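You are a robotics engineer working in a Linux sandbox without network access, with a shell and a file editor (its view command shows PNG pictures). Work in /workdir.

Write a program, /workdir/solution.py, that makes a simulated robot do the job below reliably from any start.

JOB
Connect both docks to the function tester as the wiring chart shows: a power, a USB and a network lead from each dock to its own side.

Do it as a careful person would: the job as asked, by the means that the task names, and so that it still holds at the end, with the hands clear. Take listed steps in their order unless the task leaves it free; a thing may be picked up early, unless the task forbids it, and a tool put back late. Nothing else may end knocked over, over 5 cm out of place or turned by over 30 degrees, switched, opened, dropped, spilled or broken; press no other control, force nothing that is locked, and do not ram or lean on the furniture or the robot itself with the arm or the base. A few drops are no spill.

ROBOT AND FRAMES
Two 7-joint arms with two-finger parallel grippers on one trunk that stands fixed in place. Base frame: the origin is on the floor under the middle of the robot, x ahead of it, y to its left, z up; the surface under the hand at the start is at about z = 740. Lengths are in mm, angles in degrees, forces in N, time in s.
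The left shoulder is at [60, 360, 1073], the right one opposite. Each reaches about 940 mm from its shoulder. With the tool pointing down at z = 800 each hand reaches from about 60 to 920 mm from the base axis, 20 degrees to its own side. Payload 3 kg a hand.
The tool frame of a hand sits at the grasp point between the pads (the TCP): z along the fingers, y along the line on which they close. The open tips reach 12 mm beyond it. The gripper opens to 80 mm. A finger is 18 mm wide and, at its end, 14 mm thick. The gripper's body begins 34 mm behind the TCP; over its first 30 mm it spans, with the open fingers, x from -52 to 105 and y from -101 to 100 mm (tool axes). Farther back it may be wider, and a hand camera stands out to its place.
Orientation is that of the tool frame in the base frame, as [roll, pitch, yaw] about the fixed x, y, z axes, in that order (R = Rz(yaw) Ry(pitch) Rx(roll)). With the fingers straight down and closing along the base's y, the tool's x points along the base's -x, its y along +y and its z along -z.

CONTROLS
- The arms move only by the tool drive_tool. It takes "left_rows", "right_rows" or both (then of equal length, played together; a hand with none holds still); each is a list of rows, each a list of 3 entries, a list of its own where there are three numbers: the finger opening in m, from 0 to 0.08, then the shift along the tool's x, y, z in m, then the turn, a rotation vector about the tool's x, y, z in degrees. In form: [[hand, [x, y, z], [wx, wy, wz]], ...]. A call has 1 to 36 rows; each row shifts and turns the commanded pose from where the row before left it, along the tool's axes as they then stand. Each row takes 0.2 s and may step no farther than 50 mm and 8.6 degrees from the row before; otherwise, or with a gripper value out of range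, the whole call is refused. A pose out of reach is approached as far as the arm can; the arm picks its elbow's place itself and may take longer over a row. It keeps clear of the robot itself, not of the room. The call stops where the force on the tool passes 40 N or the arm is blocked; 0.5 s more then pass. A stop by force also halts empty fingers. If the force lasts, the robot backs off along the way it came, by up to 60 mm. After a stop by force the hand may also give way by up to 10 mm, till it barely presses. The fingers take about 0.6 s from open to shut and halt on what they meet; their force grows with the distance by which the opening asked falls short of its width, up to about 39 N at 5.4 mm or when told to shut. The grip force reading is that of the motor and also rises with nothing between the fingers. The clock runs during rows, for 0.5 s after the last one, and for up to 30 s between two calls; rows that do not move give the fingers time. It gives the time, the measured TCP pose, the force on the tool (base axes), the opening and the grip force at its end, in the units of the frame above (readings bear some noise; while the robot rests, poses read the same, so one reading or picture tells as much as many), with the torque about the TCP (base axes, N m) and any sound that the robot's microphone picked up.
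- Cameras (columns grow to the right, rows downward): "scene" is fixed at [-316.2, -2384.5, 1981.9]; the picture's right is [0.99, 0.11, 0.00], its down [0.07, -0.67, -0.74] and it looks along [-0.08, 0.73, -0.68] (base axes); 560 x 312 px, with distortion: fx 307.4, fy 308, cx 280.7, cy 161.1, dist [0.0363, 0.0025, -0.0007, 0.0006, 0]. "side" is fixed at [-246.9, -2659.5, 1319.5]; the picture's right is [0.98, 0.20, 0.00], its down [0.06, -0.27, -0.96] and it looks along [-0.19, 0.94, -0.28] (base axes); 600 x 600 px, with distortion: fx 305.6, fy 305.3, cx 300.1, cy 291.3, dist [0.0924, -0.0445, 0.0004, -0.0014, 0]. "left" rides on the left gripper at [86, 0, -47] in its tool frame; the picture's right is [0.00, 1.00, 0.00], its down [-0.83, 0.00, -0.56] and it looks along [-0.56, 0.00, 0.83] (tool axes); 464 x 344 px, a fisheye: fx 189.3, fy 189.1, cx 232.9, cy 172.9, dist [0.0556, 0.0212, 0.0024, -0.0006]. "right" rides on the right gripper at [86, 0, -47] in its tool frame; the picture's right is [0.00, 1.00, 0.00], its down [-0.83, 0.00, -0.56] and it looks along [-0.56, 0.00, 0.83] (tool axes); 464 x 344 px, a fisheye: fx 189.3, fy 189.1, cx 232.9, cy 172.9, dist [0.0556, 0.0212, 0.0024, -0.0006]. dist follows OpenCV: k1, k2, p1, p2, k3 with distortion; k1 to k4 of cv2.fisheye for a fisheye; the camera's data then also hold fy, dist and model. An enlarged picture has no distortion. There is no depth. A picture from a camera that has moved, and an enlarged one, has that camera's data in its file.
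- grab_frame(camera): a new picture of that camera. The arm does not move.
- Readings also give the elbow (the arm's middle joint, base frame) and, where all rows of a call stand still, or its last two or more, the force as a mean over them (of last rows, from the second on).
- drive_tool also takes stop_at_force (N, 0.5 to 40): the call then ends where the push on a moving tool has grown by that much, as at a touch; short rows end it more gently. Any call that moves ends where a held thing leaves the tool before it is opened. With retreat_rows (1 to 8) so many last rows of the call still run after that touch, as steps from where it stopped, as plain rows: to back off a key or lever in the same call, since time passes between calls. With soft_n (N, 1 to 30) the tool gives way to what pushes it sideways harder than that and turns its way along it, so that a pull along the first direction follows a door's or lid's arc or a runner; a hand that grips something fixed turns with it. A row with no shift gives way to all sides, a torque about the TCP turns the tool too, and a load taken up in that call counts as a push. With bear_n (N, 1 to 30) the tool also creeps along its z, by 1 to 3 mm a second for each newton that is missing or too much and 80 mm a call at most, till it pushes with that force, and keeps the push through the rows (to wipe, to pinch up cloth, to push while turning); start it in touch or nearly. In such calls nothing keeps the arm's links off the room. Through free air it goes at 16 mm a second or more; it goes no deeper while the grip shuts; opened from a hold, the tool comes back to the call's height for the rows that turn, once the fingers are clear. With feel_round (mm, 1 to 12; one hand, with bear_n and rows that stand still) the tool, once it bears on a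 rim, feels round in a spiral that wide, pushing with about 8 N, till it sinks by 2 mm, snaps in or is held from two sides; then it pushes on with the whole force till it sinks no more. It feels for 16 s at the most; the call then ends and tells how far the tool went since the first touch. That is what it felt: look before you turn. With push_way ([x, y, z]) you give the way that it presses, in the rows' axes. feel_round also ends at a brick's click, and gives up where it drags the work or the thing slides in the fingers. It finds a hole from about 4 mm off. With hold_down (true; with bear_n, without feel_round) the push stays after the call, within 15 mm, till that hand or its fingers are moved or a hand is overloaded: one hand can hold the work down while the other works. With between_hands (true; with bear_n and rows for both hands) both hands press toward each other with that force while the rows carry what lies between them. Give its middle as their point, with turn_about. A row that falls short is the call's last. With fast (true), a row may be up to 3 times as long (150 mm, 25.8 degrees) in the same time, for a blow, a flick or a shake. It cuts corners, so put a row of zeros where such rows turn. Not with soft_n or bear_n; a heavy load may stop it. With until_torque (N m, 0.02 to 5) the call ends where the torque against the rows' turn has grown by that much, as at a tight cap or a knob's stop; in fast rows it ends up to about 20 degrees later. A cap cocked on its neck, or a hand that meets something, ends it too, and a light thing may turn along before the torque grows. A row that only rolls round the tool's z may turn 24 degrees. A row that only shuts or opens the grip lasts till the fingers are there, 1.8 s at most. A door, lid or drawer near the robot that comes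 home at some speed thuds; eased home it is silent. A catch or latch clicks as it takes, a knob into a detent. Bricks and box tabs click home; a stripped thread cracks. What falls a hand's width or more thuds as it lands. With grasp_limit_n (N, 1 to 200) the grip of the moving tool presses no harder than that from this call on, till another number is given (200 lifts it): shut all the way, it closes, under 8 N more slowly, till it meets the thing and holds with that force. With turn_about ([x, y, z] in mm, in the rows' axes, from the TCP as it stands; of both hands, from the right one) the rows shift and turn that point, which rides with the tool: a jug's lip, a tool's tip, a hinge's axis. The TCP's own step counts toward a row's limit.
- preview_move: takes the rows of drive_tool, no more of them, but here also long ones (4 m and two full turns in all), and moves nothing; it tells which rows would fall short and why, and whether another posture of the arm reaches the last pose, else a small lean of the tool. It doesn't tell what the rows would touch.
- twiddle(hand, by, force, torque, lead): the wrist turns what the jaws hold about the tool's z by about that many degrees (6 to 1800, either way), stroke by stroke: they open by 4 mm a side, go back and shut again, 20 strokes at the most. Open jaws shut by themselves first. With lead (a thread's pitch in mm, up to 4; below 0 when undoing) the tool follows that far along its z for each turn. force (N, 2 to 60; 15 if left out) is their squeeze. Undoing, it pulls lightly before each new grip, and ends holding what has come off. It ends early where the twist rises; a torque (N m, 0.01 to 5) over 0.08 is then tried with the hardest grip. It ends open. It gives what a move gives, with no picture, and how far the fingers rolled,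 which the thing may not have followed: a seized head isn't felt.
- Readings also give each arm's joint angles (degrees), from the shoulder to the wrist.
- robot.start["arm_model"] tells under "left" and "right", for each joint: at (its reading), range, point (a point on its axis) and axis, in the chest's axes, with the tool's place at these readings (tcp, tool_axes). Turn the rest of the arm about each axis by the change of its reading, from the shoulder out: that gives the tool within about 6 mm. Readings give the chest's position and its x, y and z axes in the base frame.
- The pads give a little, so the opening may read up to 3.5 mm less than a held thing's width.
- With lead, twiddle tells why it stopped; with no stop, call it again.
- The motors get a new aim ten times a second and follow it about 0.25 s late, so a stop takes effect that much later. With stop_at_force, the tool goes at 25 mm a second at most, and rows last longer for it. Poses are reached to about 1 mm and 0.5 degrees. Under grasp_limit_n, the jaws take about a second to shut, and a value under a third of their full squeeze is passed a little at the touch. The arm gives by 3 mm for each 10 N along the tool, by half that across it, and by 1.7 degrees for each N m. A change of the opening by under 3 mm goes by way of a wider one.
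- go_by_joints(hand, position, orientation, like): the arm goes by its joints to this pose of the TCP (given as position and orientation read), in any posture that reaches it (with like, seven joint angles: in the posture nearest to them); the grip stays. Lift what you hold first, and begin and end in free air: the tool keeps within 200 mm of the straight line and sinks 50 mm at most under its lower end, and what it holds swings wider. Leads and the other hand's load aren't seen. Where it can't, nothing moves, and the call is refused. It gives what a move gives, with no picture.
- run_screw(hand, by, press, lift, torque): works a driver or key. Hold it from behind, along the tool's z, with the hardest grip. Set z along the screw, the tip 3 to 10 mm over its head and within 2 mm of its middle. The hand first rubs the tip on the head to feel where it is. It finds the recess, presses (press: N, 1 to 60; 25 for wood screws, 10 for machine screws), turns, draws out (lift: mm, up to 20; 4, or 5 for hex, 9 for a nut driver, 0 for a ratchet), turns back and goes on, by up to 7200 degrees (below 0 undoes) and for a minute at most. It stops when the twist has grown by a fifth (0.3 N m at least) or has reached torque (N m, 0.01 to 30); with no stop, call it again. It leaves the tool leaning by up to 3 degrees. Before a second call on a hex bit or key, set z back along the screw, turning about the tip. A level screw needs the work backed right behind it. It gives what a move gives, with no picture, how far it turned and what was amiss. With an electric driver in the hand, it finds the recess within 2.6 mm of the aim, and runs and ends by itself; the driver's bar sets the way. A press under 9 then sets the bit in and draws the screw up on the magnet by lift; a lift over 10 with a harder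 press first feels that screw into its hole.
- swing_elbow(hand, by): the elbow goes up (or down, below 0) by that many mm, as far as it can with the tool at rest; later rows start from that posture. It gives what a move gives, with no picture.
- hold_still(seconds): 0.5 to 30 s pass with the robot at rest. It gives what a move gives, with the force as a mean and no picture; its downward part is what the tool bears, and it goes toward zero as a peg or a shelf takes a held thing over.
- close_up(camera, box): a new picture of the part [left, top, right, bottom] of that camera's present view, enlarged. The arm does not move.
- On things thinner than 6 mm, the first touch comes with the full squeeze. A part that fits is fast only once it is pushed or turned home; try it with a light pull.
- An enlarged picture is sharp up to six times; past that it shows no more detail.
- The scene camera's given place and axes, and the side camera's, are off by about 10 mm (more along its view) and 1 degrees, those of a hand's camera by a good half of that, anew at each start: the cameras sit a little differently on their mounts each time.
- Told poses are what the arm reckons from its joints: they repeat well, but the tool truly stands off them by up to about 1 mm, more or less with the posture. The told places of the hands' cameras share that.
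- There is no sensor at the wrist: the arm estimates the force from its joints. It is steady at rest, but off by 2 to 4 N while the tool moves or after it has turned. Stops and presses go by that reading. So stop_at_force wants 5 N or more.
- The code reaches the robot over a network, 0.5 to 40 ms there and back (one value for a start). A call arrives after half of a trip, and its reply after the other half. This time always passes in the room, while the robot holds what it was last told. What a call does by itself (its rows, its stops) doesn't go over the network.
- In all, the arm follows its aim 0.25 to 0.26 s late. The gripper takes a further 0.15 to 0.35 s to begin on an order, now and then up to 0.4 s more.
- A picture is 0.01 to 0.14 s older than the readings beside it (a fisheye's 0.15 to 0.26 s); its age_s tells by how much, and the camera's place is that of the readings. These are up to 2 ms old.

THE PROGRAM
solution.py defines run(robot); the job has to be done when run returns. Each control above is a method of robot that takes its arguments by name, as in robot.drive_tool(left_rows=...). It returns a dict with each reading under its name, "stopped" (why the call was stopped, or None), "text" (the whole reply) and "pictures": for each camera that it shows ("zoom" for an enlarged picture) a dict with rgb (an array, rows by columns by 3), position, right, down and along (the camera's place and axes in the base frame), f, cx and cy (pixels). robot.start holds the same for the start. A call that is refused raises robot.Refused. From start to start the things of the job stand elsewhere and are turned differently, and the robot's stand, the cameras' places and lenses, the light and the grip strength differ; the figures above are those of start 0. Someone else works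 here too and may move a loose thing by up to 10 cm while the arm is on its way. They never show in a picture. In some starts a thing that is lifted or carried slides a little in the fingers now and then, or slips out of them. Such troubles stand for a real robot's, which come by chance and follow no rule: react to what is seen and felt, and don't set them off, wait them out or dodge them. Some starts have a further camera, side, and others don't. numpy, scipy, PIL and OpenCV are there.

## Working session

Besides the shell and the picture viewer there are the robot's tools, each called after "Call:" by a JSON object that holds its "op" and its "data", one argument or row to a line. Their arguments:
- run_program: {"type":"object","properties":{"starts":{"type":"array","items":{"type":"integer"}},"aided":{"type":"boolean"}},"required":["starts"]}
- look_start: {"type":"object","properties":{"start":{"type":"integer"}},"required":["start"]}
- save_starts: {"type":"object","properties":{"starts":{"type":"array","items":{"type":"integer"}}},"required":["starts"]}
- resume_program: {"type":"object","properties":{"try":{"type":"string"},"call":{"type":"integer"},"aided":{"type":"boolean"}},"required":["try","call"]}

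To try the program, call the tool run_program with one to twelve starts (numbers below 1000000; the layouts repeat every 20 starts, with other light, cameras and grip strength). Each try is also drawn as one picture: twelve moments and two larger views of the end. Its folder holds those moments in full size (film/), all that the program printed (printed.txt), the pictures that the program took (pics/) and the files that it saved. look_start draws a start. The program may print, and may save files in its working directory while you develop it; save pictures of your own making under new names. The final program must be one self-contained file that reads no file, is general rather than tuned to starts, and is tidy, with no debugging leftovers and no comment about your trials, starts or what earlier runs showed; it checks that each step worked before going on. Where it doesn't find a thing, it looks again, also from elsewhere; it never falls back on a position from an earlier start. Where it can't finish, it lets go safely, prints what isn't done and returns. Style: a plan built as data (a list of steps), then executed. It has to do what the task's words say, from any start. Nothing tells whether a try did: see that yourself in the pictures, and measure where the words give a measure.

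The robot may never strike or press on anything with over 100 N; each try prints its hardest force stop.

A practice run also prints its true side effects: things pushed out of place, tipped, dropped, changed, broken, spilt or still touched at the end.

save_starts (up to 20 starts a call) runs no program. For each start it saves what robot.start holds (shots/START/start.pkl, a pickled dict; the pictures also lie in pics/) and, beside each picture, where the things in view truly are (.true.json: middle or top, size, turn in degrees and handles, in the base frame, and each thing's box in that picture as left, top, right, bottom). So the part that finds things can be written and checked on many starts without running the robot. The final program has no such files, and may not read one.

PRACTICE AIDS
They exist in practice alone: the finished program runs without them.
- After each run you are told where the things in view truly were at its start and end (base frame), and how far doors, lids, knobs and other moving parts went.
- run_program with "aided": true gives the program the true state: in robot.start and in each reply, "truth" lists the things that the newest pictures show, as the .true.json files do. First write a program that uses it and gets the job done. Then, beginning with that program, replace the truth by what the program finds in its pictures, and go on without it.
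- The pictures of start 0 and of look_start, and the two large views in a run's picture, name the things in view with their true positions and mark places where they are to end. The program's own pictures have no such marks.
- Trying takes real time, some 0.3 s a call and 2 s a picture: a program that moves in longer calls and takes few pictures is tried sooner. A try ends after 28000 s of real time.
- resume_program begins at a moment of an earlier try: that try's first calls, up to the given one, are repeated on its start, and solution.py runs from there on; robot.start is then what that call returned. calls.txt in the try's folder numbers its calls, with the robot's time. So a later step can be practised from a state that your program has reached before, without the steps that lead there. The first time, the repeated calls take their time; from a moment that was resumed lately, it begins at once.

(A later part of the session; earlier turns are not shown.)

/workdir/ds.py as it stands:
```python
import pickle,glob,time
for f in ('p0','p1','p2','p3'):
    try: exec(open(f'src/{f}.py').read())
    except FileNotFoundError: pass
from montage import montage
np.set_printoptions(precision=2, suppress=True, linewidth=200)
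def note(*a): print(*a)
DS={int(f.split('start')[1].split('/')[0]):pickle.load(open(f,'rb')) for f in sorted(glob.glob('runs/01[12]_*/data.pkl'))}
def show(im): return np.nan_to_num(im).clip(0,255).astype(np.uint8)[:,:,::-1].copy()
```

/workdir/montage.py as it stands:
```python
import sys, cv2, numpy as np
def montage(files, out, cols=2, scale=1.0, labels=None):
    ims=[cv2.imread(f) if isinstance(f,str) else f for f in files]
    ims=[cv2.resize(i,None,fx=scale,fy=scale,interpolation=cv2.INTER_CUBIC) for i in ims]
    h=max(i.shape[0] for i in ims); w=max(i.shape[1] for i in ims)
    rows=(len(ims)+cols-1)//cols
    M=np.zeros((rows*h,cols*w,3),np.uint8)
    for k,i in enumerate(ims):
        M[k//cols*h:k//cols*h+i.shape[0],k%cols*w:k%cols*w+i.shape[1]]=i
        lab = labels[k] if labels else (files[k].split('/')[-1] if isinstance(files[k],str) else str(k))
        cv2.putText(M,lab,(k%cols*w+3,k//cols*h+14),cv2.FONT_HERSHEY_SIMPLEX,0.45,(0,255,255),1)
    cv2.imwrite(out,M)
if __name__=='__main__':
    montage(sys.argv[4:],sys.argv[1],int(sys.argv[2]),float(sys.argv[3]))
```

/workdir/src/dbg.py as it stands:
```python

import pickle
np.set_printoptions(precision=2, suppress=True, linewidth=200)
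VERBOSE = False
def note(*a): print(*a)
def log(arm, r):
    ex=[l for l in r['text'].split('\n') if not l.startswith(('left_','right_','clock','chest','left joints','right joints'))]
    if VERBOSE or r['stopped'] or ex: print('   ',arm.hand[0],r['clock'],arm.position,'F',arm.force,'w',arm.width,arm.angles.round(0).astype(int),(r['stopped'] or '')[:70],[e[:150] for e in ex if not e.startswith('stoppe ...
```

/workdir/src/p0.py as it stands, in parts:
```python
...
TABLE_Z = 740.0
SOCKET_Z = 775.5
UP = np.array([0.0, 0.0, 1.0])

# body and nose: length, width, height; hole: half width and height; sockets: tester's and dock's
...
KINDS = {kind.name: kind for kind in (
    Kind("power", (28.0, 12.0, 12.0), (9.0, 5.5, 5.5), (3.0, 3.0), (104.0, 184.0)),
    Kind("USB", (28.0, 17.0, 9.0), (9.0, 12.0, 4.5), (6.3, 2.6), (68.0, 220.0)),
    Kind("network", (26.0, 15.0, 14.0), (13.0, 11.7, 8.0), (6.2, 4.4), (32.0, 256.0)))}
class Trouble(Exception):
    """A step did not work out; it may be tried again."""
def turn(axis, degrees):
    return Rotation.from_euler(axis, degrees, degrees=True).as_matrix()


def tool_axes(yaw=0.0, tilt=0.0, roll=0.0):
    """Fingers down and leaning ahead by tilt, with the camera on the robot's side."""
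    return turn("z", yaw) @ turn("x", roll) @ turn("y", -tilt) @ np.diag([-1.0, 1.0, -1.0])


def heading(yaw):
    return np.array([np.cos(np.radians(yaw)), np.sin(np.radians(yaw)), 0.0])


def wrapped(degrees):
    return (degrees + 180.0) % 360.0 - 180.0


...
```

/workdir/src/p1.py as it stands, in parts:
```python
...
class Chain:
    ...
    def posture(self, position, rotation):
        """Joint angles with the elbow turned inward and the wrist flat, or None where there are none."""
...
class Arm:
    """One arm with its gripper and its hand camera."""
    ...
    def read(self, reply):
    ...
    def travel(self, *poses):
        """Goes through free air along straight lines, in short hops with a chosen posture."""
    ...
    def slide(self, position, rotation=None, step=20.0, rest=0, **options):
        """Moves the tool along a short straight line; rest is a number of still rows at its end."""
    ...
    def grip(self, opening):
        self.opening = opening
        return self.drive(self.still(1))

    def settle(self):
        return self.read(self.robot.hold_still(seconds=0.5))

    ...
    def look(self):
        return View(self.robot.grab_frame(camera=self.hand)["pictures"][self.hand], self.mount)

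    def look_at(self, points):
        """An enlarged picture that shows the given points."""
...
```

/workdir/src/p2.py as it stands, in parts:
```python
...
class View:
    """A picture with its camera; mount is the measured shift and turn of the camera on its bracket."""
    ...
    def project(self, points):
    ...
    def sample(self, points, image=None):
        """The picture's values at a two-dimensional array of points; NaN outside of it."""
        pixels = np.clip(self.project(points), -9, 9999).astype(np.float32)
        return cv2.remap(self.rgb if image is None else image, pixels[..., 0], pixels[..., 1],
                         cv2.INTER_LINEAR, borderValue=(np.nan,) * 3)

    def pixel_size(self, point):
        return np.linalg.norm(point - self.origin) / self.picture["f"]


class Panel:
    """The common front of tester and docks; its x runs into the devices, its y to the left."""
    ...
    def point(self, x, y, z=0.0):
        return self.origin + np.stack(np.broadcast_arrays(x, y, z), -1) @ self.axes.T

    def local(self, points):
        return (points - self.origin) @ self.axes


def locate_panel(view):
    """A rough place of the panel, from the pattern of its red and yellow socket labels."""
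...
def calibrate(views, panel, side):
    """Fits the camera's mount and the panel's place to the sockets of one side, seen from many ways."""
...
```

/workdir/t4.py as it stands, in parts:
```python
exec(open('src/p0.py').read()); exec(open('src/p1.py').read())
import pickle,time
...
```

View /workdir/v/a.png

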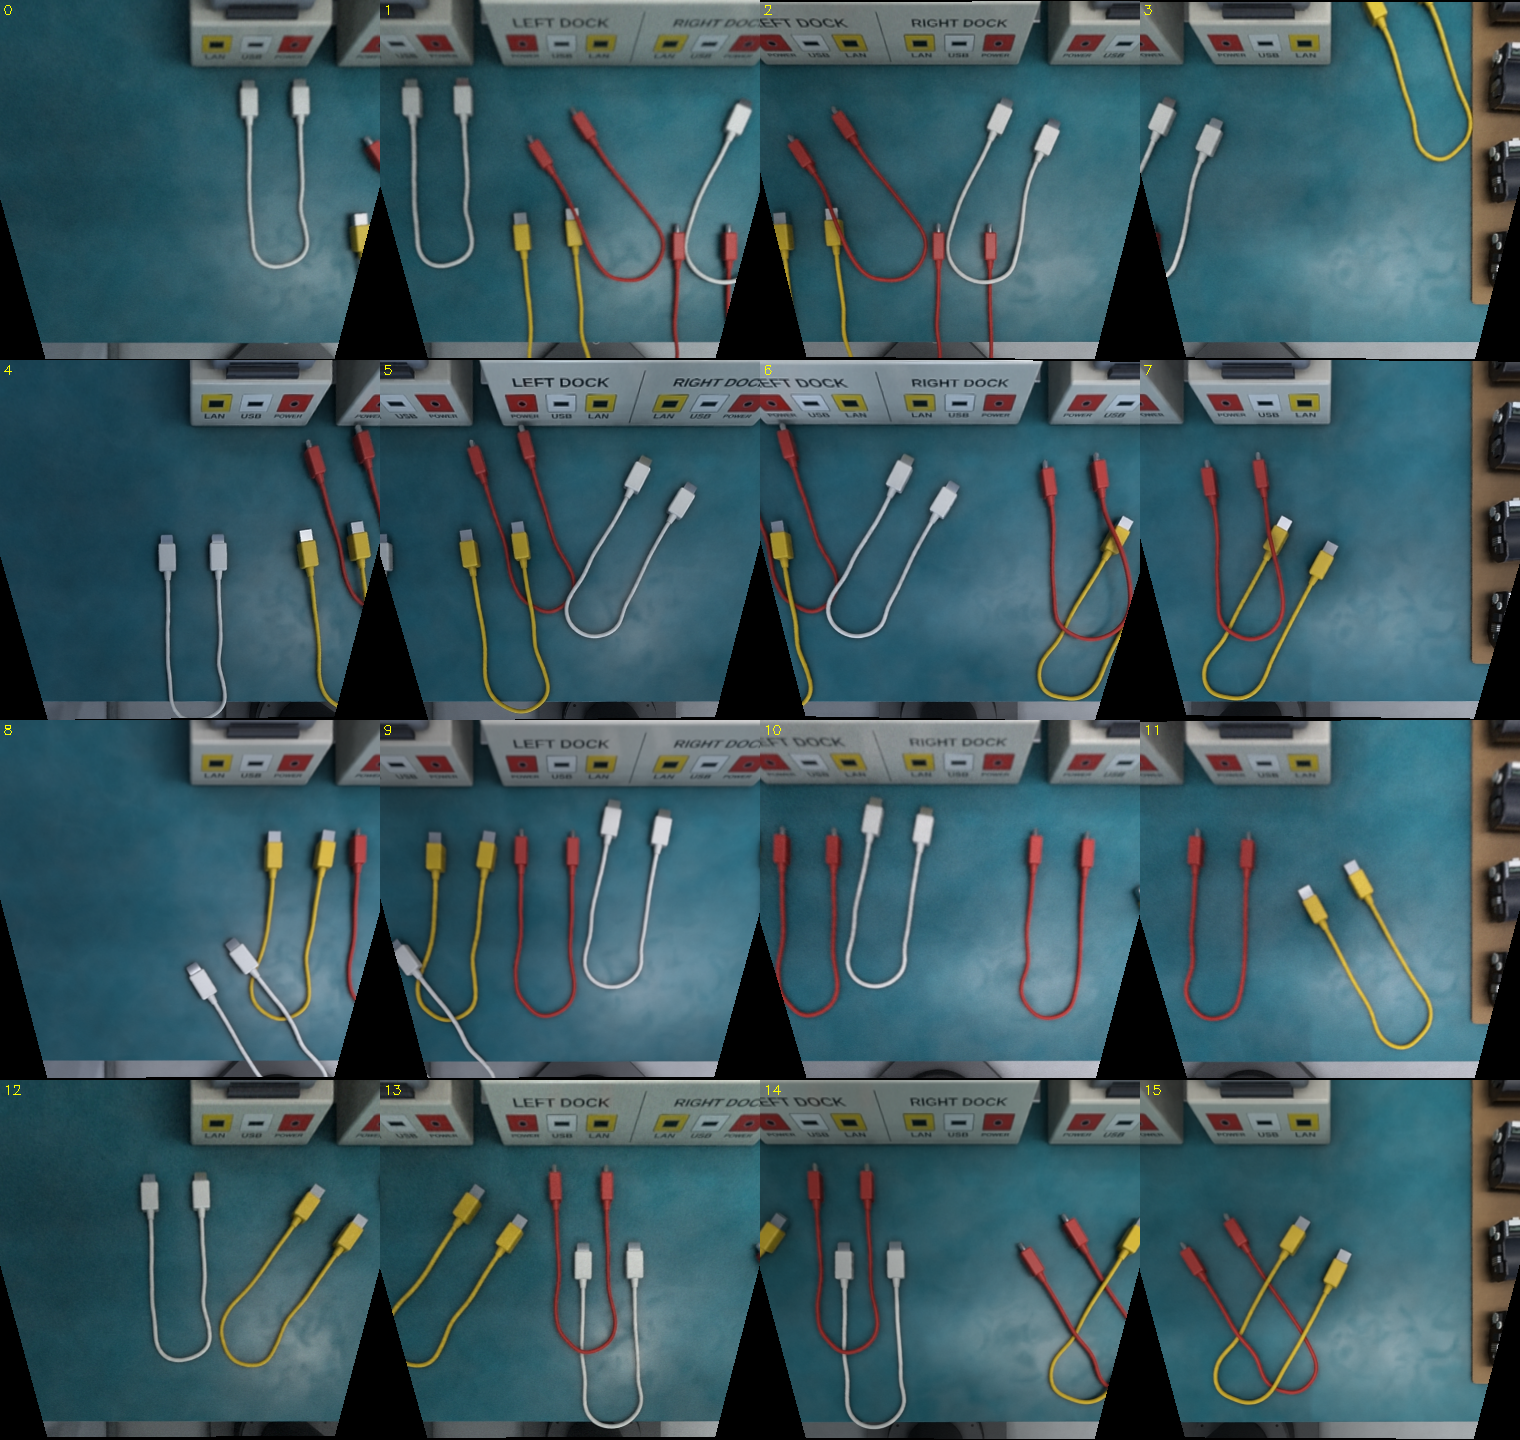

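```bash
cd /workdir && cat > t6.py <<'E'
exec(open('ds.py').read())
for n in DS:
  for hand,sg in (('left',1),('right',-1)):
    d=DS[n][hand]; P=Panel(*d['panel']); v=View(d['tops'][1][0],d['mount'])
    x,y=np.meshgrid(np.arange(-20,-270,-2.),np.arange(150,-150,-2.)+sg*60,indexing='ij')
    im=v.sample(P.point(x,y,750-P.origin[2])).reshape(-1,3); im=im[~np.isnan(im[:,0])]
    mat=np.median(im,0); out={}
    for t in d['tops'][0][1]:
        if 'plug' in t['name']:
            c=np.array(t['centre'])+[0,0,t['size'][1]/2]
            g=np.stack(np.meshgrid(np.arange(-3,4.),np.arange(-3,4.),[0]),-1)[:,:,0]
            s=v.sample(c+g).reshape(-1,3).mean(0)
            if not np.isnan(s[0]): out[t['name'][0]]=s
    sheen=np.median(v.sample(P.point(*np.meshgrid(np.arange(-215,-245,-2.),np.arange(-15,15,2.)-45+sg*60),-30)).reshape(-1,3),0)
    print(n,hand[0],mat.astype(int),sheen.astype(int),{k:s.astype(int).tolist() for k,s in sorted(out.items())})
E
python3 t6.py
```

```text
0 l [ 61 104 111] [119 146 152] {'n': [218, 184, 88], 'p': [202, 94, 90], 'u': [247, 244, 238]}
0 r [ 70 117 126] [110 150 158] {'n': [201, 166, 58], 'p': [229, 107, 103], 'u': [235, 230, 225]}
1 l [ 54  95 107] [100 129 139] {'n': [169, 146, 45], 'p': [164, 72, 72], 'u': [211, 214, 215]}
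1 r [ 70 125 141] [112 155 169] {'p': [237, 107, 105], 'u': [254, 254, 254]}
10 l [ 63 114 124] [113 144 153] {'n': [201, 174, 57], 'p': [221, 92, 88], 'u': [254, 254, 254]}
10 r [ 75 129 141] [117 165 175] {'p': [241, 106, 101], 'u': [254, 254, 254]}
2 l [ 55  99 107] [ 98 131 138] {'n': [175, 149, 45], 'p': [165, 79, 76], 'u': [220, 224, 220]}
2 r [ 57 104 115] [ 99 133 141] {'n': [161, 137, 36], 'p': [193, 87, 84], 'u': [209, 213, 210]}
3 l [ 49  91 100] [ 90 121 129] {'n': [170, 150, 70], 'p': [182, 89, 87], 'u': [212, 216, 215]}
3 r [ 52  94 104] [ 91 119 126] {'n': [149, 128, 44], 'p': [178, 98, 96], 'u': [205, 205, 205]}
4 l [43 81 94] [ 74 106 119] {'n': [150, 132, 41], 'p': [124, 48, 47], 'u': [179, 185, 190]}
4 r [ 50  92 109] [ 59 100 117] {'n': [162, 142, 44], 'p': [182, 69, 68], 'u': [193, 198, 205]}
5 l [ 54  93 107] [ 91 127 142] {'n': [162, 138, 44], 'p': [159, 67, 68], 'u': [214, 214, 218]}
5 r [ 61 109 126] [ 96 139 154] {'p': [205, 85, 85], 'u': [211, 210, 213]}
6 l [ 53  93 100] [101 128 134] {'n': [176, 152, 47], 'p': [172, 73, 69], 'u': [200, 202, 198]}
6 r [ 50  92 102] [ 81 117 126] {'n': [145, 124, 34], 'p': [177, 77, 74], 'u': [162, 166, 165]}
7 l [ 54 102 118] [ 97 131 149] {'n': [170, 152, 48], 'p': [169, 75, 78], 'u': [205, 215, 225]}
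7 r [ 61 115 131] [ 99 145 158] {'p': [215, 84, 82], 'u': [229, 232, 229]}
9 l [ 59 108 116] [108 142 147] {'n': [196, 170, 53], 'p': [196, 99, 94], 'u': [248, 254, 251]}
9 r [ 56  99 105] [ 94 132 136] {'n': [157, 133, 34], 'p': [198, 76, 70], 'u': [206, 208, 201]}
```

```bash
cd /workdir && cat > src/p3.py <<'E'

# ---------------------------------------------------------------- finding the leads

Plug = namedtuple("Plug", "kind middle yaw pitch roll score")


def plug_axes(plug):
    return turn("z", plug.yaw) @ turn("y", -plug.pitch) @ turn("x", plug.roll)


def tints(rgb, mat):
    """How surely each pixel has each lead's colour, judged against the colour of the mat."""
    red, green, blue = np.moveaxis(rgb / mat * (0.55, 1.0, 1.1), -1, 0)
    signs = {"power": (red - 1.5 * green + 0.5 * blue - 0.22) / 0.3,
             "network": (green - blue - 0.33) / 0.4,
             "USB": (np.minimum(red, blue) - 1.25) / 0.4}
    return {name: np.clip(0.5 + np.nan_to_num(sign, nan=-1.0), 0, 1).astype(np.float32) for name, sign in signs.items()}


def mat_colour(rgb):
    pixels = rgb.reshape(-1, 3)
    pixels = pixels[pixels[:, 0] < 0.75 * pixels[:, 1]]
    if len(pixels) < 200:
        raise Trouble("the mat is not in view")
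    return np.median(pixels, axis=0)


class Chart:
    """The mat seen from above, one cell to the mm, put together from several pictures."""

    NEAR, FAR, HALF_WIDTH = -330, 150, 540

    def __init__(self, panel, views):
        self.panel = panel
        self.x, self.y = np.meshgrid(np.arange(self.NEAR, self.FAR, 1.0),
                                     np.arange(-self.HALF_WIDTH, self.HALF_WIDTH, 1.0), indexing="ij")
        points = panel.point(self.x, self.y, TABLE_Z + 7 - panel.origin[2])
        self.rgb = np.full(points.shape, np.nan, np.float32)
        nearest = np.full(self.x.shape, np.inf)
        for view in views:
            rgb = view.sample(points)
            distance = np.linalg.norm(points - view.origin, axis=-1)
            better = ~np.isnan(rgb[..., 0]) & (distance < nearest)
            self.rgb[better], nearest[better] = (rgb / mat_colour(rgb))[better], distance[better]
        on_mat = (self.x > -286) & (self.y > -432) & (self.y < 525) & ((self.x < -2) | (abs(self.y) > 283))
        self.seen = on_mat & np.isfinite(nearest)
        self.tints = {name: tint * self.seen for name, tint in tints(self.rgb, 1.0).items()}

    def plugs(self, kind):
        """The loose plugs of one kind, best first."""
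        tint = self.tints[kind.name]
        rows, columns = np.nonzero(cv2.blur(tint, (7, 7)) > 0.8)
        if not len(rows):
            return []
        length, width, _ = np.array(kind.body) / 2
        along, across = np.meshgrid(np.arange(-36, 36.1, 1.5), np.arange(-15, 15.1, 1.5))
        side = abs(across)
        parts = ((1.0, (abs(along) < length - 1) & (side < width - 1)),
                 (0.4, (along < -length) & (side < 1)),
                 (-0.4, (abs(along) < length) & (side > width + 2) & (side < width + 6)),
                 (-0.3, (along < -length - 2) & (along > -length - 12) & (side > 5) & (side < width + 4)),
                 (-0.2, (along > length + 2) & (along < length + 8) & (side < width)),
                 (-0.3, (along > length + kind.nose[0] + 2) & (side < 5)))
        weights = sum(weight * part / part.sum() for weight, part in parts)
        along, across, weights = (values[weights != 0] for values in (along, across, weights))
        yaws = np.arange(-180, 180, 6)
        scores = []
        for cos, sin, _ in map(heading, yaws):
            at_row = (rows[:, None] + along * cos - across * sin).astype(np.float32)
            at_column = (columns[:, None] + along * sin + across * cos).astype(np.float32)
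            scores.append(cv2.remap(tint, at_column[:30000], at_row[:30000], cv2.INTER_LINEAR) @ weights)
        scores, found = np.array(scores), []
        while scores.max() > 0.72:
            which, cell = np.unravel_index(scores.argmax(), scores.shape)
            middle = self.panel.point(self.x[rows[cell], 0], self.y[0, columns[cell]])
            middle[2] = TABLE_Z + kind.body[2] / 2
            found.append(Plug(kind, middle, self.panel.yaw + yaws[which], 0.0, 0.0, scores.max()))
            down, right = rows - rows[cell], columns - columns[cell]
            cos, sin, _ = heading(yaws[which])
            scores[:, ((abs(down * cos + right * sin) < 28) & (abs(right * cos - down * sin) < 11))[:30000]] = 0
        return found

E
cat > t7.py <<'E'
exec(open('ds.py').read())
for n in DS:
  for hand,sg in (('left',1),('right',-1)):
    d=DS[n][hand]; P=Panel(*d['panel']); t=time.time()
    C=Chart(P,[View(d['tops'][k][0],d['mount']) for k in (1,3)])
    truth=[t for k in (0,2) for t in d['tops'][k][1] if 'plug' in t['name']]
    out=[]
    for kind in KINDS.values():
        for p in C.plugs(kind):
            T=[t for t in truth if t['name'][0]==kind.name[0].lower() and np.linalg.norm(p.middle-t['centre'])<15]
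            if T:
                e=turn('z',-T[0]['yaw']-90)@(p.middle-T[0]['centre']); out.append('%s%.2f(%.0f,%.0f,%.0f)'%(kind.name[0],p.score,e[0],e[1],wrapped(p.yaw-T[0]['yaw']-90)))
            else: out.append('%s%.2f?[%.0f,%.0f,%.0f]'%(kind.name[0],p.score,*P.local(p.middle)[:2],p.yaw))
    print(n,hand[0],' '.join(out))
print(time.time()-t)
E
python3 t7.py
```

```text
0 l p1.40(-0,1,-1) p1.40(-0,0,-1) p0.99?[-73,242,-18] p0.77(5,4,-14) U1.38(2,-0,-3) U1.36(1,-1,-3) U1.35(2,1,-5) U1.35(3,0,-5) U0.83?[-281,-41,84] U0.82?[-218,-3,-156] U0.80?[-217,193,-108] U0.80?[-231,191,162] U0.79?[-195,187,-150] U0.78?[-193,24,126] U0.78?[-144,191,18] U0.73?[-216,10,114] n1.40(-2,2,2) n1.40(-3,1,2)
0 r p1.40(1,-2,-2) p1.40(1,1,4) p1.40(1,-0,-1) p1.40(2,1,5) U1.40(2,-0,1) U1.39(2,-0,1) U0.85?[-220,-158,168] n1.40?[-80,-301,-18] n1.40?[-62,-252,-18] n1.40(0,1,2) n1.36(-2,1,2)
1 l p1.40(0,1,2) p1.40(0,1,2) p1.25(-3,1,3) p1.19?[-52,245,18] U1.37(1,0,-0) U1.37(1,1,2) U1.37(2,-1,-4) U1.31(6,-1,-0) U0.97?[-196,185,12] U0.84?[-195,219,-48] U0.83?[-223,-1,-174] U0.81?[-216,192,-84] n1.39(-1,-0,1) n1.39(-1,1,2)
1 r p1.40(1,0,2) p1.40(2,0,3) p1.40(2,1,3) p1.38(-1,1,2) U1.39(2,1,2) U1.37(3,0,2) U0.78?[-215,-154,150] n1.40?[-134,-297,-36] n1.40?[-105,-254,-36] n0.84(3,-0,32) n0.77?[-215,-169,132]
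10 l p1.40(0,-1,-2) p1.40(1,0,-2) p1.39(-0,1,-5) p0.81?[-95,254,18] U1.36(4,1,-1) U1.35(2,1,-1) U1.33(1,-1,-2) U1.32(5,0,-2) U0.85?[-188,176,6] U0.84?[-214,-21,-168] U0.83?[-234,175,174] n1.40(-2,1,1) n1.40(-2,0,1)
10 r p1.40(1,0,-2) p1.40(-0,0,1) p1.40(1,-1,1) p1.39(0,1,4) U1.40(2,-1,-1) U1.39(1,0,-1) n1.40?[-27,-307,-6] n1.40?[-30,-359,-6] n1.34(-2,-1,-5)
2 l p1.40(1,-0,-1) p1.40(1,1,-1) p1.30?[-135,216,6] p1.08(-1,5,8) U1.40(2,1,2) U1.38(3,2,2) U1.35(1,-1,0) U1.22(9,0,0) U0.84?[-236,177,-180] U0.78?[-171,177,0] U0.77?[-223,-10,150] U0.75?[-199,181,-144] n1.39(0,0,1) n1.36(-1,-0,1)
2 r p1.40(2,-1,2) p1.40(1,-0,2) p1.40(1,-0,-1) p1.37(-0,-1,-1) p0.72?[-157,-171,156] U1.40(2,0,2) U1.39(3,-0,2) n1.40?[-41,-314,6] n1.40?[-46,-261,6] n1.37(1,1,1)
3 l p1.40(-0,1,-3) p1.40(-1,-0,-3) p1.38(0,-0,-0) p1.36(-1,-0,-0) p1.32?[-40,220,-0] p1.25?[-38,171,6] p0.92?[-209,28,-150] p0.87?[-234,-100,-180] p0.83?[-101,24,-156] p0.82?[-148,57,18] p0.81?[-184,43,-162] p0.78?[-117,74,-138] p0.77?[-232,-48,-174] p0.74?[-207,-25,162] U1.40(-0,-1,-0) U1.36(-0,-1,-1) U1.35(1,-1,-1) U0.95?[-220,-27,-66] U0.91?[-243,172,-180] U0.87?[-231,-1,114] U0.80?[-104,165,-6] U0.78?[-215,173,-156] U0.74?[-210,2,120] n1.40(-2,1,1) n1.38(-4,1,1)
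3 r p1.40(0,1,3) p1.39(1,2,3) p1.39(-0,-1,0) p1.38(1,-0,0) U1.39(1,-1,0) U1.39(2,-2,0) U0.82?[-209,-156,-90] n1.38(-1,-1,1) n1.35?[50,-327,24] n1.26(-4,1,1) n0.90?[-56,-423,-156] n0.86?[50,-385,18]
4 l p1.39(0,1,3) p1.39(0,-0,1) p1.28?[-133,251,-0] p0.88?[-135,300,-6] U1.38(-0,-1,-3) U1.34(2,1,1) U1.33(6,1,-1) U1.31(6,-0,-1) U0.80?[-194,184,-96] U0.75?[-206,178,-144] n1.40(-1,-0,-2) n1.40(-2,1,4)
4 r p1.39(2,-1,-2) p1.39(1,-1,-2) p1.39(2,0,3) p1.03(-2,-5,-5) p1.00?[-187,-165,-180] p0.94?[-119,-166,-6] p0.79?[-159,-164,6] U1.37(2,-1,3) U1.34(4,-1,1) n1.40?[-145,-271,-30] n1.34(-0,1,4) n1.25?[-118,-226,-30]
5 l p1.40(1,-0,1) p1.40(1,-1,1) p1.25(3,2,-2) p1.03?[-201,268,30] p0.77?[-97,59,168] U1.40(2,-1,-1) U1.39(1,-1,-1) U1.32(7,-1,-2) U1.15(6,-1,4) U0.87?[-193,187,-96] U0.84?[-220,186,-132] U0.78?[-209,181,168] n1.40(-0,-0,2) n1.40(-2,0,3)
5 r p1.40(2,0,4) p1.40(2,-1,-2) p1.40(1,-1,1) p1.35(1,0,1) p0.73?[-95,110,168] U1.40(2,-2,-1) U1.40(-0,0,5) n1.40?[-129,-265,30] n1.40?[-104,-311,30] n1.09(1,0,9)
6 l p1.40(1,-0,-0) p1.40(1,-1,-2) p1.34?[-51,269,-0] p1.14?[-54,320,-0] p0.76?[-210,52,-138] U1.36(1,-2,-2) U1.35(2,-1,-0) U1.34(4,-0,-1) U1.33(4,-2,-2) U1.03?[-192,177,-24] U0.90?[-243,177,-180] U0.83?[-232,196,156] U0.82?[-216,-4,12] U0.80?[-156,180,-42] U0.79?[-207,213,138] U0.73?[-219,8,-174] U0.73?[-202,229,150] n1.39(-3,-1,-1) n1.36(-2,-1,-1)
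6 r p1.40(1,0,-2) p1.40(1,0,-2) p1.39(3,1,-0) p1.39(2,0,-2) U1.40(1,-0,-0) U1.39(3,0,-1) U0.91?[-202,-163,-30] n1.40?[-133,-284,-24] n1.40?[-98,-242,-30] n1.03(-1,4,11)
7 l p1.40(1,-0,-3) p1.40(0,1,3) p1.28?[-83,238,0] p1.15?[-82,290,0] U1.34(3,1,2) U1.34(3,-1,-4) U1.33(5,1,2) U1.32(5,1,2) U0.84?[-216,-3,-150] U0.82?[-193,185,-102] U0.80?[-229,178,-180] U0.77?[-176,178,0] n1.40(-2,0,1) n1.38(-2,-1,2) n0.73?[-141,174,-168]
7 r p1.40(2,1,3) p1.40(2,-0,-0) p1.40(1,-1,-2) p1.39(1,1,3) U1.37(2,1,2) U1.35(3,1,2) U0.81?[-216,-155,174] n1.40?[-138,-220,18] n1.40?[-123,-272,18] n1.00(-4,-5,-11)
9 l p1.40(2,-0,-0) p1.40(1,0,-2) p1.17?[-106,252,-30] p0.81?[-76,291,-36] p0.74?[-242,-15,-162] U1.38(2,-1,-3) U1.37(2,0,-4) U1.33(5,1,2) U1.33(3,-0,2) U0.92?[-237,173,-180] U0.90?[-213,-16,-174] U0.82?[-149,175,6] U0.75?[-199,178,-132] U0.74?[-178,174,-156] n1.40(-1,0,2) n1.38(-3,1,2)
9 r p1.40(-0,0,-2) p1.40(-0,0,2) p1.40(-0,0,0) p1.39(-0,0,2) p0.91?[-195,-175,156] U1.38(2,-0,3) U1.37(3,0,2) U0.85?[-221,-163,-66] n1.40?[-43,-278,12] n1.40?[-33,-329,12] n1.37(-0,1,2)
0.9383339881896973
```

```bash
cd /workdir && python3 - <<'E'
s=open('src/p3.py').read()
a=s.index("def tints("); b=s.index("class Chart")
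s=s[:a]+'''def mat_brightness(rgb):
    pixels = rgb.reshape(-1, 3)
    greens = pixels[pixels[:, 0] < 0.8 * pixels[:, 1], 1]
    if len(greens) < 200:
        raise Trouble("the mat is not in view")
    return np.median(greens)


def tints(rgb, sheen):
    """How surely each pixel has each lead's colour; rgb and sheen are in units of the mat's brightness."""
    red, green, blue = np.moveaxis(rgb, -1, 0)
    signs = {"power": (red - 1.5 * green + 0.5 * blue - 0.25) / 0.3,
             "network": (green - blue - 0.35) / 0.4,
             "USB": (np.minimum(red, blue) - 0.6 * sheen - 0.95) / 0.4}
    return {name: np.clip(0.5 + np.nan_to_num(sign, nan=-1.0), 0, 1).astype(np.float32) for name, sign in signs.items()}


'''+s[b:]
s=s.replace("(rgb / mat_colour(rgb))","(rgb / mat_brightness(rgb))")
s=s.replace('''        self.tints = {name: tint * self.seen for name, tint in tints(self.rgb, 1.0).items()}
''','''        reds = np.where(self.seen, 80 * self.rgb[..., 0], 45).clip(0, 255).astype(np.uint8)
        sheen = cv2.medianBlur(reds, 61) / 80
        self.tints = {name: tint * self.seen for name, tint in tints(self.rgb, sheen).items()}
''')
open('src/p3.py','w').write(s)
E
python3 t7.py | sed -E 's/[pUn]1\.(3[0-9]|40)\([-0-9,]*\) ?/+/g'; cat > t8.py <<'E'
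exec(open('ds.py').read())
ims=[]
for n,hand in ((3,'right'),(4,'right'),(6,'left'),(0,'left')):
    d=DS[n][hand]; P=Panel(*d['panel'])
    C=Chart(P,[View(d['tops'][k][0],d['mount']) for k in (1,3)])
    t=C.tints; im=np.dstack([t['power']+t['network']+t['USB'],t['network']+t['USB'],t['USB']+0.25*C.seen])*255
    sl=slice(0,700) if hand=='right' else slice(380,1080)
    ims.append(show(im[30:430,sl][::-1,::-1]))
montage(ims,'v/a.png',2,1)
E
python3 t8.py
```

```text
0 l ++++++U0.81?[-282,-43,90] ++
0 r ++++++n1.40?[-62,-252,-18] n1.40?[-80,-301,-18] ++
1 l ++p1.23(-3,1,3) ++++++
1 r ++++++n1.40?[-134,-297,-36] n1.40?[-105,-254,-36] n0.83(3,-0,32) n0.76?[-215,-169,132]
10 l +++++++++
10 r ++++++n1.40?[-27,-307,-6] n1.40?[-30,-359,-6] +
2 l ++p1.00(-0,3,2) ++++++
2 r ++++++n1.40?[-41,-314,6] n1.40?[-46,-262,6] +
3 l +++++++U0.78?[-107,165,-6] ++
3 r +++++++n1.35?[50,-327,24] n1.26(-4,1,1) n0.88?[-57,-423,-156] n0.84?[50,-384,18]
4 l ++++++++
4 r +++p1.00(-3,-5,-5) p0.97?[-190,-167,-180] p0.93?[-116,-166,-6] p0.76?[-162,-164,6] ++n1.40?[-145,-271,-30] +n1.24?[-118,-226,-30]
5 l ++p1.23(3,2,-2) ++++++
5 r ++++++n1.40?[-128,-264,30] n1.40?[-103,-310,30] n1.09(1,0,9)
6 l ++++++++
6 r ++++++n1.40?[-131,-285,-24] n1.40?[-98,-242,-30] n1.04(-1,1,5)
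7 l ++++++++
7 r ++++++n1.40?[-138,-220,18] n1.40?[-123,-272,18] n0.98(-4,-5,-11)
9 l ++++++++
9 r ++++p0.86?[-191,-178,156] ++n1.40?[-43,-278,12] n1.40?[-33,-329,12] +
0.8705461025238037
```

View /workdir/v/a.png

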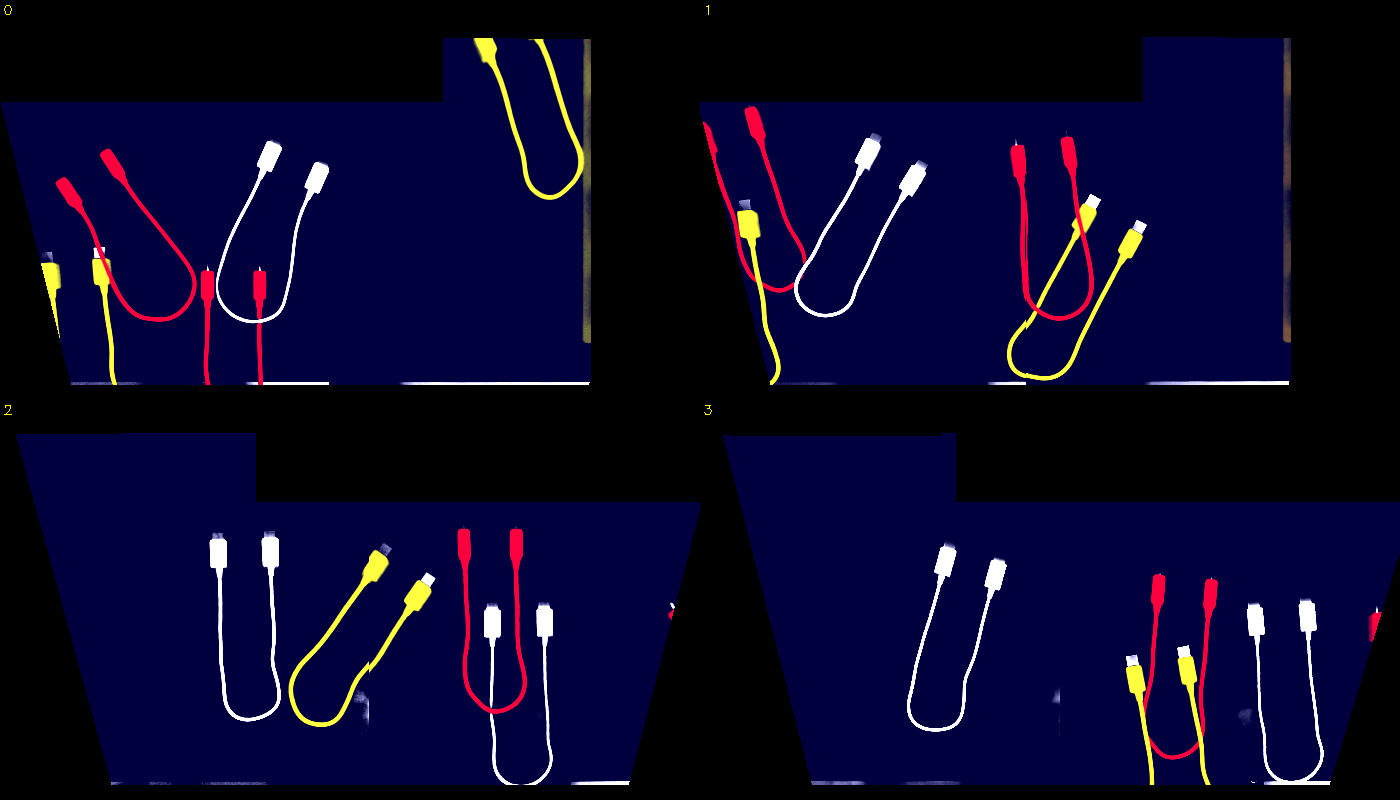

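```bash
cd /workdir && python3 - <<'E'
s=open('src/p3.py').read()
a=s.index("class Chart"); 
s=s[:a]+'''class Chart:
    """The mat as one picture shows it, redrawn from straight above with one cell to the mm."""

    def __init__(self, panel, view, x_range, y_range):
        self.panel = panel
        self.x, self.y = np.meshgrid(np.arange(*x_range, 1.0), np.arange(*y_range, 1.0), indexing="ij")
        rgb = view.sample(panel.point(self.x, self.y, TABLE_Z + 7 - panel.origin[2]))
        self.seen = on_mat(self.x, self.y) & ~np.isnan(rgb[..., 0])
        self.brightness = mat_brightness(rgb[self.seen])
        self.rgb = rgb / self.brightness
        reds = np.where(self.seen, 80 * self.rgb[..., 0], 45).clip(0, 255).astype(np.uint8)
        self.tints = {name: tint * self.seen for name, tint in tints(self.rgb, cv2.medianBlur(reds, 61) / 80).items()}

    def at(self, layer, points):
        """A layer's values under a two-dimensional array of points."""
        cells = (self.panel.local(points)[..., :2] - (self.x[0, 0], self.y[0, 0])).astype(np.float32)
        return cv2.remap(layer.astype(np.float32), cells[..., 1], cells[..., 0], cv2.INTER_LINEAR)

    def plugs(self, kind):
        """The loose plugs of one kind, best first."""
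        tint = self.tints[kind.name]
        solid = cv2.blur(tint, (7, 7)) > 0.8
        spots = self.panel.point(self.x[solid], self.y[solid])[:30000]
        if not len(spots):
            return []
        spots[:, 2] = TABLE_Z + kind.body[2] / 2
        length, width, _ = np.array(kind.body) / 2
        along, across = np.meshgrid(np.arange(-36, 36.1, 1.5), np.arange(-15, 15.1, 1.5))
        side = abs(across)
        parts = ((1.0, (abs(along) < length - 1) & (side < width - 1)),
                 (0.4, (along < -length) & (side < 1)),
                 (-0.4, (abs(along) < length) & (side > width + 2) & (side < width + 6)),
                 (-0.3, (along < -length - 2) & (along > -length - 12) & (side > 5) & (side < width + 4)),
                 (-0.2, (along > length + 2) & (along < length + 8) & (side < width)),
                 (-0.3, (along > length + kind.nose[0] + 2) & (side < 5)))
        weights = sum(weight * part / part.sum() for weight, part in parts)
        pattern = np.stack([along, across, 0 * along], -1)[weights != 0]
        yaws = np.arange(-180, 180, 6)
        scores = np.array([self.at(tint, spots[:, None] + pattern @ turn("z", yaw).T) @ weights[weights != 0]
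                           for yaw in yaws])
        found = []
        while scores.max() > 0.8:
            which, spot = np.unravel_index(scores.argmax(), scores.shape)
            found.append(Plug(kind, spots[spot], float(yaws[which]), 0.0, 0.0, scores.max()))
            offsets = abs((spots - spots[spot]) @ turn("z", yaws[which]))
            scores[:, (offsets[:, 0] < 28) & (offsets[:, 1] < 11)] = 0
        return found


def on_mat(x, y):
    return (x > -280) & (y > -418) & (y < WALL - 5) & ((x < -2) | (abs(y) > 283))


def corners(along, width, height):
    return np.array([(x, y * width / 2, z * height / 2) for x in along for y in (-1, 1) for z in (-1, 1)])


def outside(view, points, pixels):
    """How far the pixels lie outside the outline of a convex solid, in mm at the solid."""
    image = view.project(points)
    hull = image[cv2.convexHull(image.astype(np.float32), returnPoints=False)[:, 0]]
    edges = np.roll(hull, -1, axis=0) - hull
    normals = edges[:, ::-1] * (1, -1) / (np.linalg.norm(edges, axis=1, keepdims=True) + 1e-9)
    distances = pixels @ normals.T - (hull * normals).sum(1)
    return distances.max(-1) * view.pixel_size(points.mean(0))


def fit_plug(views, plug, leeway):
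    """Fits a plug's outline to close pictures; leeway is the expected error of each of its six coordinates."""
    kind, rounding = plug.kind, 1.5
    length, width, height = kind.body
    body = corners((rounding - length / 2, length / 2 - rounding), width - 2 * rounding, height - 2 * rounding)
    boot = np.vstack([corners([-length / 2], 3.4, 3.4), corners([-length / 2 - 9], 1.6, 1.6)])
    nose = corners((length / 2 + 2, length / 2 + kind.nose[0]), *kind.nose[1:])
    cable = corners((-length / 2 - 10, -length / 2 - 25), 5, 5)

    def moved(values):
        return plug._replace(middle=plug.middle + plug_axes(plug) @ values[:3], yaw=plug.yaw + values[3],
                             pitch=plug.pitch + values[4], roll=plug.roll + values[5])

    def distance(view, trial, solid, pixels):
        return outside(view, trial.middle + solid @ plug_axes(trial).T, pixels)

    layers = []
    for view in views:
        rgb = cv2.GaussianBlur(view.rgb, (0, 0), 1.0) / mat_brightness(view.rgb)
        stride = max(1, round(0.4 / view.pixel_size(plug.middle)))
        rows, columns = np.mgrid[0:rgb.shape[0]:stride, 0:rgb.shape[1]:stride].reshape(2, -1)
        layers.append((view, np.stack([columns, rows], 1).astype(float), tints(rgb[rows, columns], np.median(rgb[..., 0]))))
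    values = np.zeros(6 + len(views))
    for softness in (2.0, 0.6):
        samples = []
        for view, pixels, tint in layers:
            trial = moved(values)
            covered = sum(other for name, other in tint.items() if name != kind.name) > 0.3
            used = ((abs(distance(view, trial, body, pixels) - rounding) < 1 + 2.5 * softness) & ~covered
                    & (distance(view, trial, nose, pixels) > 0) & (distance(view, trial, cable, pixels) > 0))
            samples.append((view, pixels[used], tint[kind.name][used]))

        def misfit(values):
            trial, errors = moved(values), []
            for (view, pixels, tint), swell in zip(samples, values[6:]):
                depth = rounding + swell - np.minimum(distance(view, trial, body, pixels), distance(view, trial, boot, pixels))
                errors.append(0.5 + 0.5 * np.tanh(depth / softness) - tint)
            return np.concatenate(errors + [values[:6] / leeway, values[6:] * 5])

        result = least_squares(misfit, values, loss="soft_l1", f_scale=0.5, diff_step=None, max_nfev=25)
        values = result.x
    return moved(values)._replace(score=float(np.mean(abs(result.fun) < 0.5)))

'''
open('src/p3.py','w').write(s)
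s=open('src/p0.py').read()
s=s.replace("SOCKET_Z = 775.5\n","SOCKET_Z = 775.5\nWALL = 530.0\n")
open('src/p0.py','w').write(s)
E
cat > src/p4.py <<'E'

# ---------------------------------------------------------------- room for the hand

CAMERA = np.array([86.0, 0.0, -47.0])

# Boxes (x, y and height above the mat) in the panel's frame: tester, docks, terminals, their wings, wall, tray.
FIXTURES = [((0, 110), (-129, 129), 84), ((-400, 400), (WALL, 900), 900), ((-255, 400), (-900, -420), 60)] + [
    (x, sorted((side * inner, side * outer)), top) for side in (1, -1)
    for x, inner, outer, top in (((0, 219), 160, 280, 60), ((12, 219), 170, 270, 100), ((25, 219), 165, 275, 116))]


def hand_outline(opening):
    """Points on the fingers, the gripper's body and the camera, in the tool frame."""
    fingers = [(x, side * (opening / 2 + y), z) for x in (-9, 9) for side in (1, -1)
               for y, z in ((0, 10), (14, 10), (0, -12), (19, -12), (26, -34))]
    body = [(side * x, y, z) for side in (1, -1) for x, z in ((17, -34), (25, -46), (31, -64), (31, -95))
            for y in range(-100, 101, 10)]
    parts = [(x, side * y, z) for side in (1, 0, -1)
             for x, y, z in ((-52, 16, -47), (-52, 16, -65), (-52, 16, -82), (95, 10, -50), (109, 10, -70), (76, 10, -63))]
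    return np.array(fingers + body + parts, float)


def clearance(panel, boxes, pose, opening):
    """The gap between the hand at a pose and the nearest of the boxes."""
    points = panel.local(pose[0] + hand_outline(opening) @ pose[1].T) + UP * (panel.origin[2] - TABLE_Z)
    low = np.array([(x[0], y[0], -50) for x, y, _ in boxes])[:, None]
    high = np.array([(x[1], y[1], top) for x, y, top in boxes])[:, None]
    beyond = np.maximum(low - points, points - high)
    return (np.linalg.norm(np.maximum(beyond, 0), axis=-1) + np.minimum(beyond.max(-1), 0)).min()


def aimed(target, distance, yaw, elevation, tilt, roll=0.0):
    """The pose from which the hand's camera sees the target from a given distance and way."""
    rotation = tool_axes(yaw, tilt, roll)
    sight = np.cos(np.radians(elevation)) * heading(yaw) - np.sin(np.radians(elevation)) * UP
    return target - distance * sight - rotation @ CAMERA, rotation

E
cat > src/x_phys.py <<'E'

CAL=((260,0,38,15,0,140),(220,25,35,15,0,140),(220,-25,35,15,0,140),(220,0,35,15,20,140),(220,0,35,15,-20,140),(210,0,50,-10,0,140),(170,0,28,20,0,70),(170,0,28,20,0,220))
OUT=[]
def keep(tag,v,a): OUT.append((tag,v.picture,a.mount,a.position,a.rotation,getattr(a,'truth',None))); return v
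def truth(a):
    r=a.robot.grab_frame(camera='scene'); a.truth=r.get('truth'); return [t for t in r.get('truth',[]) if 'plug' in t['name']]
def near(T,p):
    T=sorted(T,key=lambda t:np.linalg.norm(t['centre']-p)); return {k:T[0][k] for k in ('centre','yaw','tilt','foot_top_z')} if T and np.linalg.norm(T[0]['centre']-p)<40 else None
def up(a,z=900): return (np.array([a.aim[0][0],a.aim[0][1],max(a.aim[0][2],z)]),a.aim[1])
def park(a): a.travel(up(a,950),(np.array([380.,a.side*330,1170]),tool_axes()))
def survey(a):
    a.travel((np.array([420.,a.side*60,960]),tool_axes(0,18))); a.settle()
    P=locate_panel(a.look()); views=[]; a.chain.outermost=P.origin[1]+400 if a.side>0 else 520
    for d,y,e,t,r,o in CAL:
        try: a.travel(aimed(P.point(0,a.side*o),d,P.yaw+a.side*y,e,t,a.side*r))
        except Trouble as x: note('skip',x); continue
        a.settle(); w=135 if o==140 else 55
        views.append(a.look_at(P.point(0,a.side*o+np.array([-w,-w,w,w]),np.array([-20,20,-20,20]))))
    a.mount,a.panel=calibrate(views,P,a.side)
def plugs(a,kind):
    P=a.panel; found=[]
    for y in (60,280):
        y*=a.side; a.travel(up(a),aimed(P.point(-190,y,290),0,P.yaw,90,-8)); a.settle()
        v=keep('chart',a.look_at(P.point(np.array([-280,-280,20,20]),y+np.array([-150,150,-150,150]),-30)),a)
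        found+=Chart(P,v,(-300,120),(y-220,y+220)).plugs(kind)
    out=[]
    for p in sorted(found,key=lambda p:-p.score):
        if p.score>1.0 and all(np.linalg.norm(p.middle-q.middle)>14 for q in out) and not (P.local(p.middle)[0]>-24 and abs(P.local(p.middle)[1])<283): out.append(p)
    return out
def around(p,r=32): return p.middle+corners((-r,r),2*r,10)
def do(a,kind,offset):
    P=a.panel; F=plugs(a,kind); note('--',kind.name,offset,[(P.local(p.middle)[:2].round(),p.yaw,round(p.score,2)) for p in F])
    F=sorted(F,key=lambda p:-a.side*p.middle[1])
    p=F[1] if offset<150 else F[0]
    a.travel(aimed(p.middle,190,P.yaw,80,-15)); a.settle(); T=truth(a)
    v=keep('top',a.look_at(around(p)),a); p=fit_plug([v],p,np.array([5,5,.3,10,1,1])); note(' fit',p.middle,round(p.yaw,1),round(p.score,2),near(T,p.middle))
    w=kind.body[1]+12
    for tilt,off in [(20,o) for o in (0,8,-8,16,-16,24,-24)]:
        g=p.middle-4*heading(p.yaw); g[2]=TABLE_Z+14.6; R=tool_axes(p.yaw+off,tilt)
        if clearance(P,FIXTURES,(g,R),w)>2 and a.chain.posture(g,R) is not None and a.chain.posture(g+40*UP,R) is not None: break
    else: note('no grasp'); return
    a.grip(w); a.travel((g+90*UP,R),(g+40*UP,R)); a.settle(); keep('pre',a.look_at(around(p,22)),a)
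    a.slide(g+6*UP); a.slide(g-4*UP,step=1.5,stop_at_force=5); z=a.position[2]
    a.slide(np.array([*g[:2],z+1]),rest=2); a.grip(0); a.settle()
    above=a.position[2]-(z-14.6+kind.body[2]/2); note(' touch',z,'w',a.width,'off',off,'above',above)
    hb=lambda: a.position-above*UP+corners((-14,22),34,22)@turn('z',np.degrees(np.arctan2(-a.rotation[0,1],a.rotation[1,1]))).T
    keep('grip',a.look_at(hb()),a)
    H=P.point(0,a.side*offset)+above*UP; ex=P.axes[:,0]; home=H-(kind.body[0]/2+4)*ex
    hover=home-(kind.nose[0]+8)*ex; R0=tool_axes(P.yaw,20)
    a.slide(a.aim[0]+55*UP); a.travel((hover+25*UP-15*ex,R0)); a.settle(); T=truth(a); keep('high',a.look_at(np.vstack([hb(),P.point(0,a.side*offset,-14)])),a)
    a.slide(hover,rest=2); T=truth(a); keep('hover',a.look_at(hb()),a); note(' hover',P.local(a.position)-[0,a.side*offset,above],a.force,near(T,a.position))
    a.slide(hover+5*ex); r=a.slide(home+5*ex,step=1,stop_at_force=22,rest=2)
    note(' in',P.local(a.position)-[-(kind.body[0]/2+4),a.side*offset,above],a.force,'snap' in r['text'])
    a.slide(a.position-0.5*ex,rest=1); a.grip(kind.body[1]+6); a.slide(a.aim[0]+45*UP-12*ex); T=truth(a); note(' end',near(T,home))
    keep('done',a.look(),a)
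def run(robot):
    L,R=Arm(robot,'left'),Arm(robot,'right')
    try:
        park(R)
        for a in (L,R):
            survey(a)
            for name in ('power','USB','network'):
                for offset in KINDS[name].sockets:
                    try: do(a,KINDS[name],offset)
                    except (Trouble,IndexError) as x: note('trouble',x); a.grip(30)
            park(a)
    finally: pickle.dump(OUT,open('data.pkl','wb'))
E
cd src; cat p0.py p1.py p2.py p3.py p4.py dbg.py x_phys.py > ../solution.py
```

```text
(no output)
```

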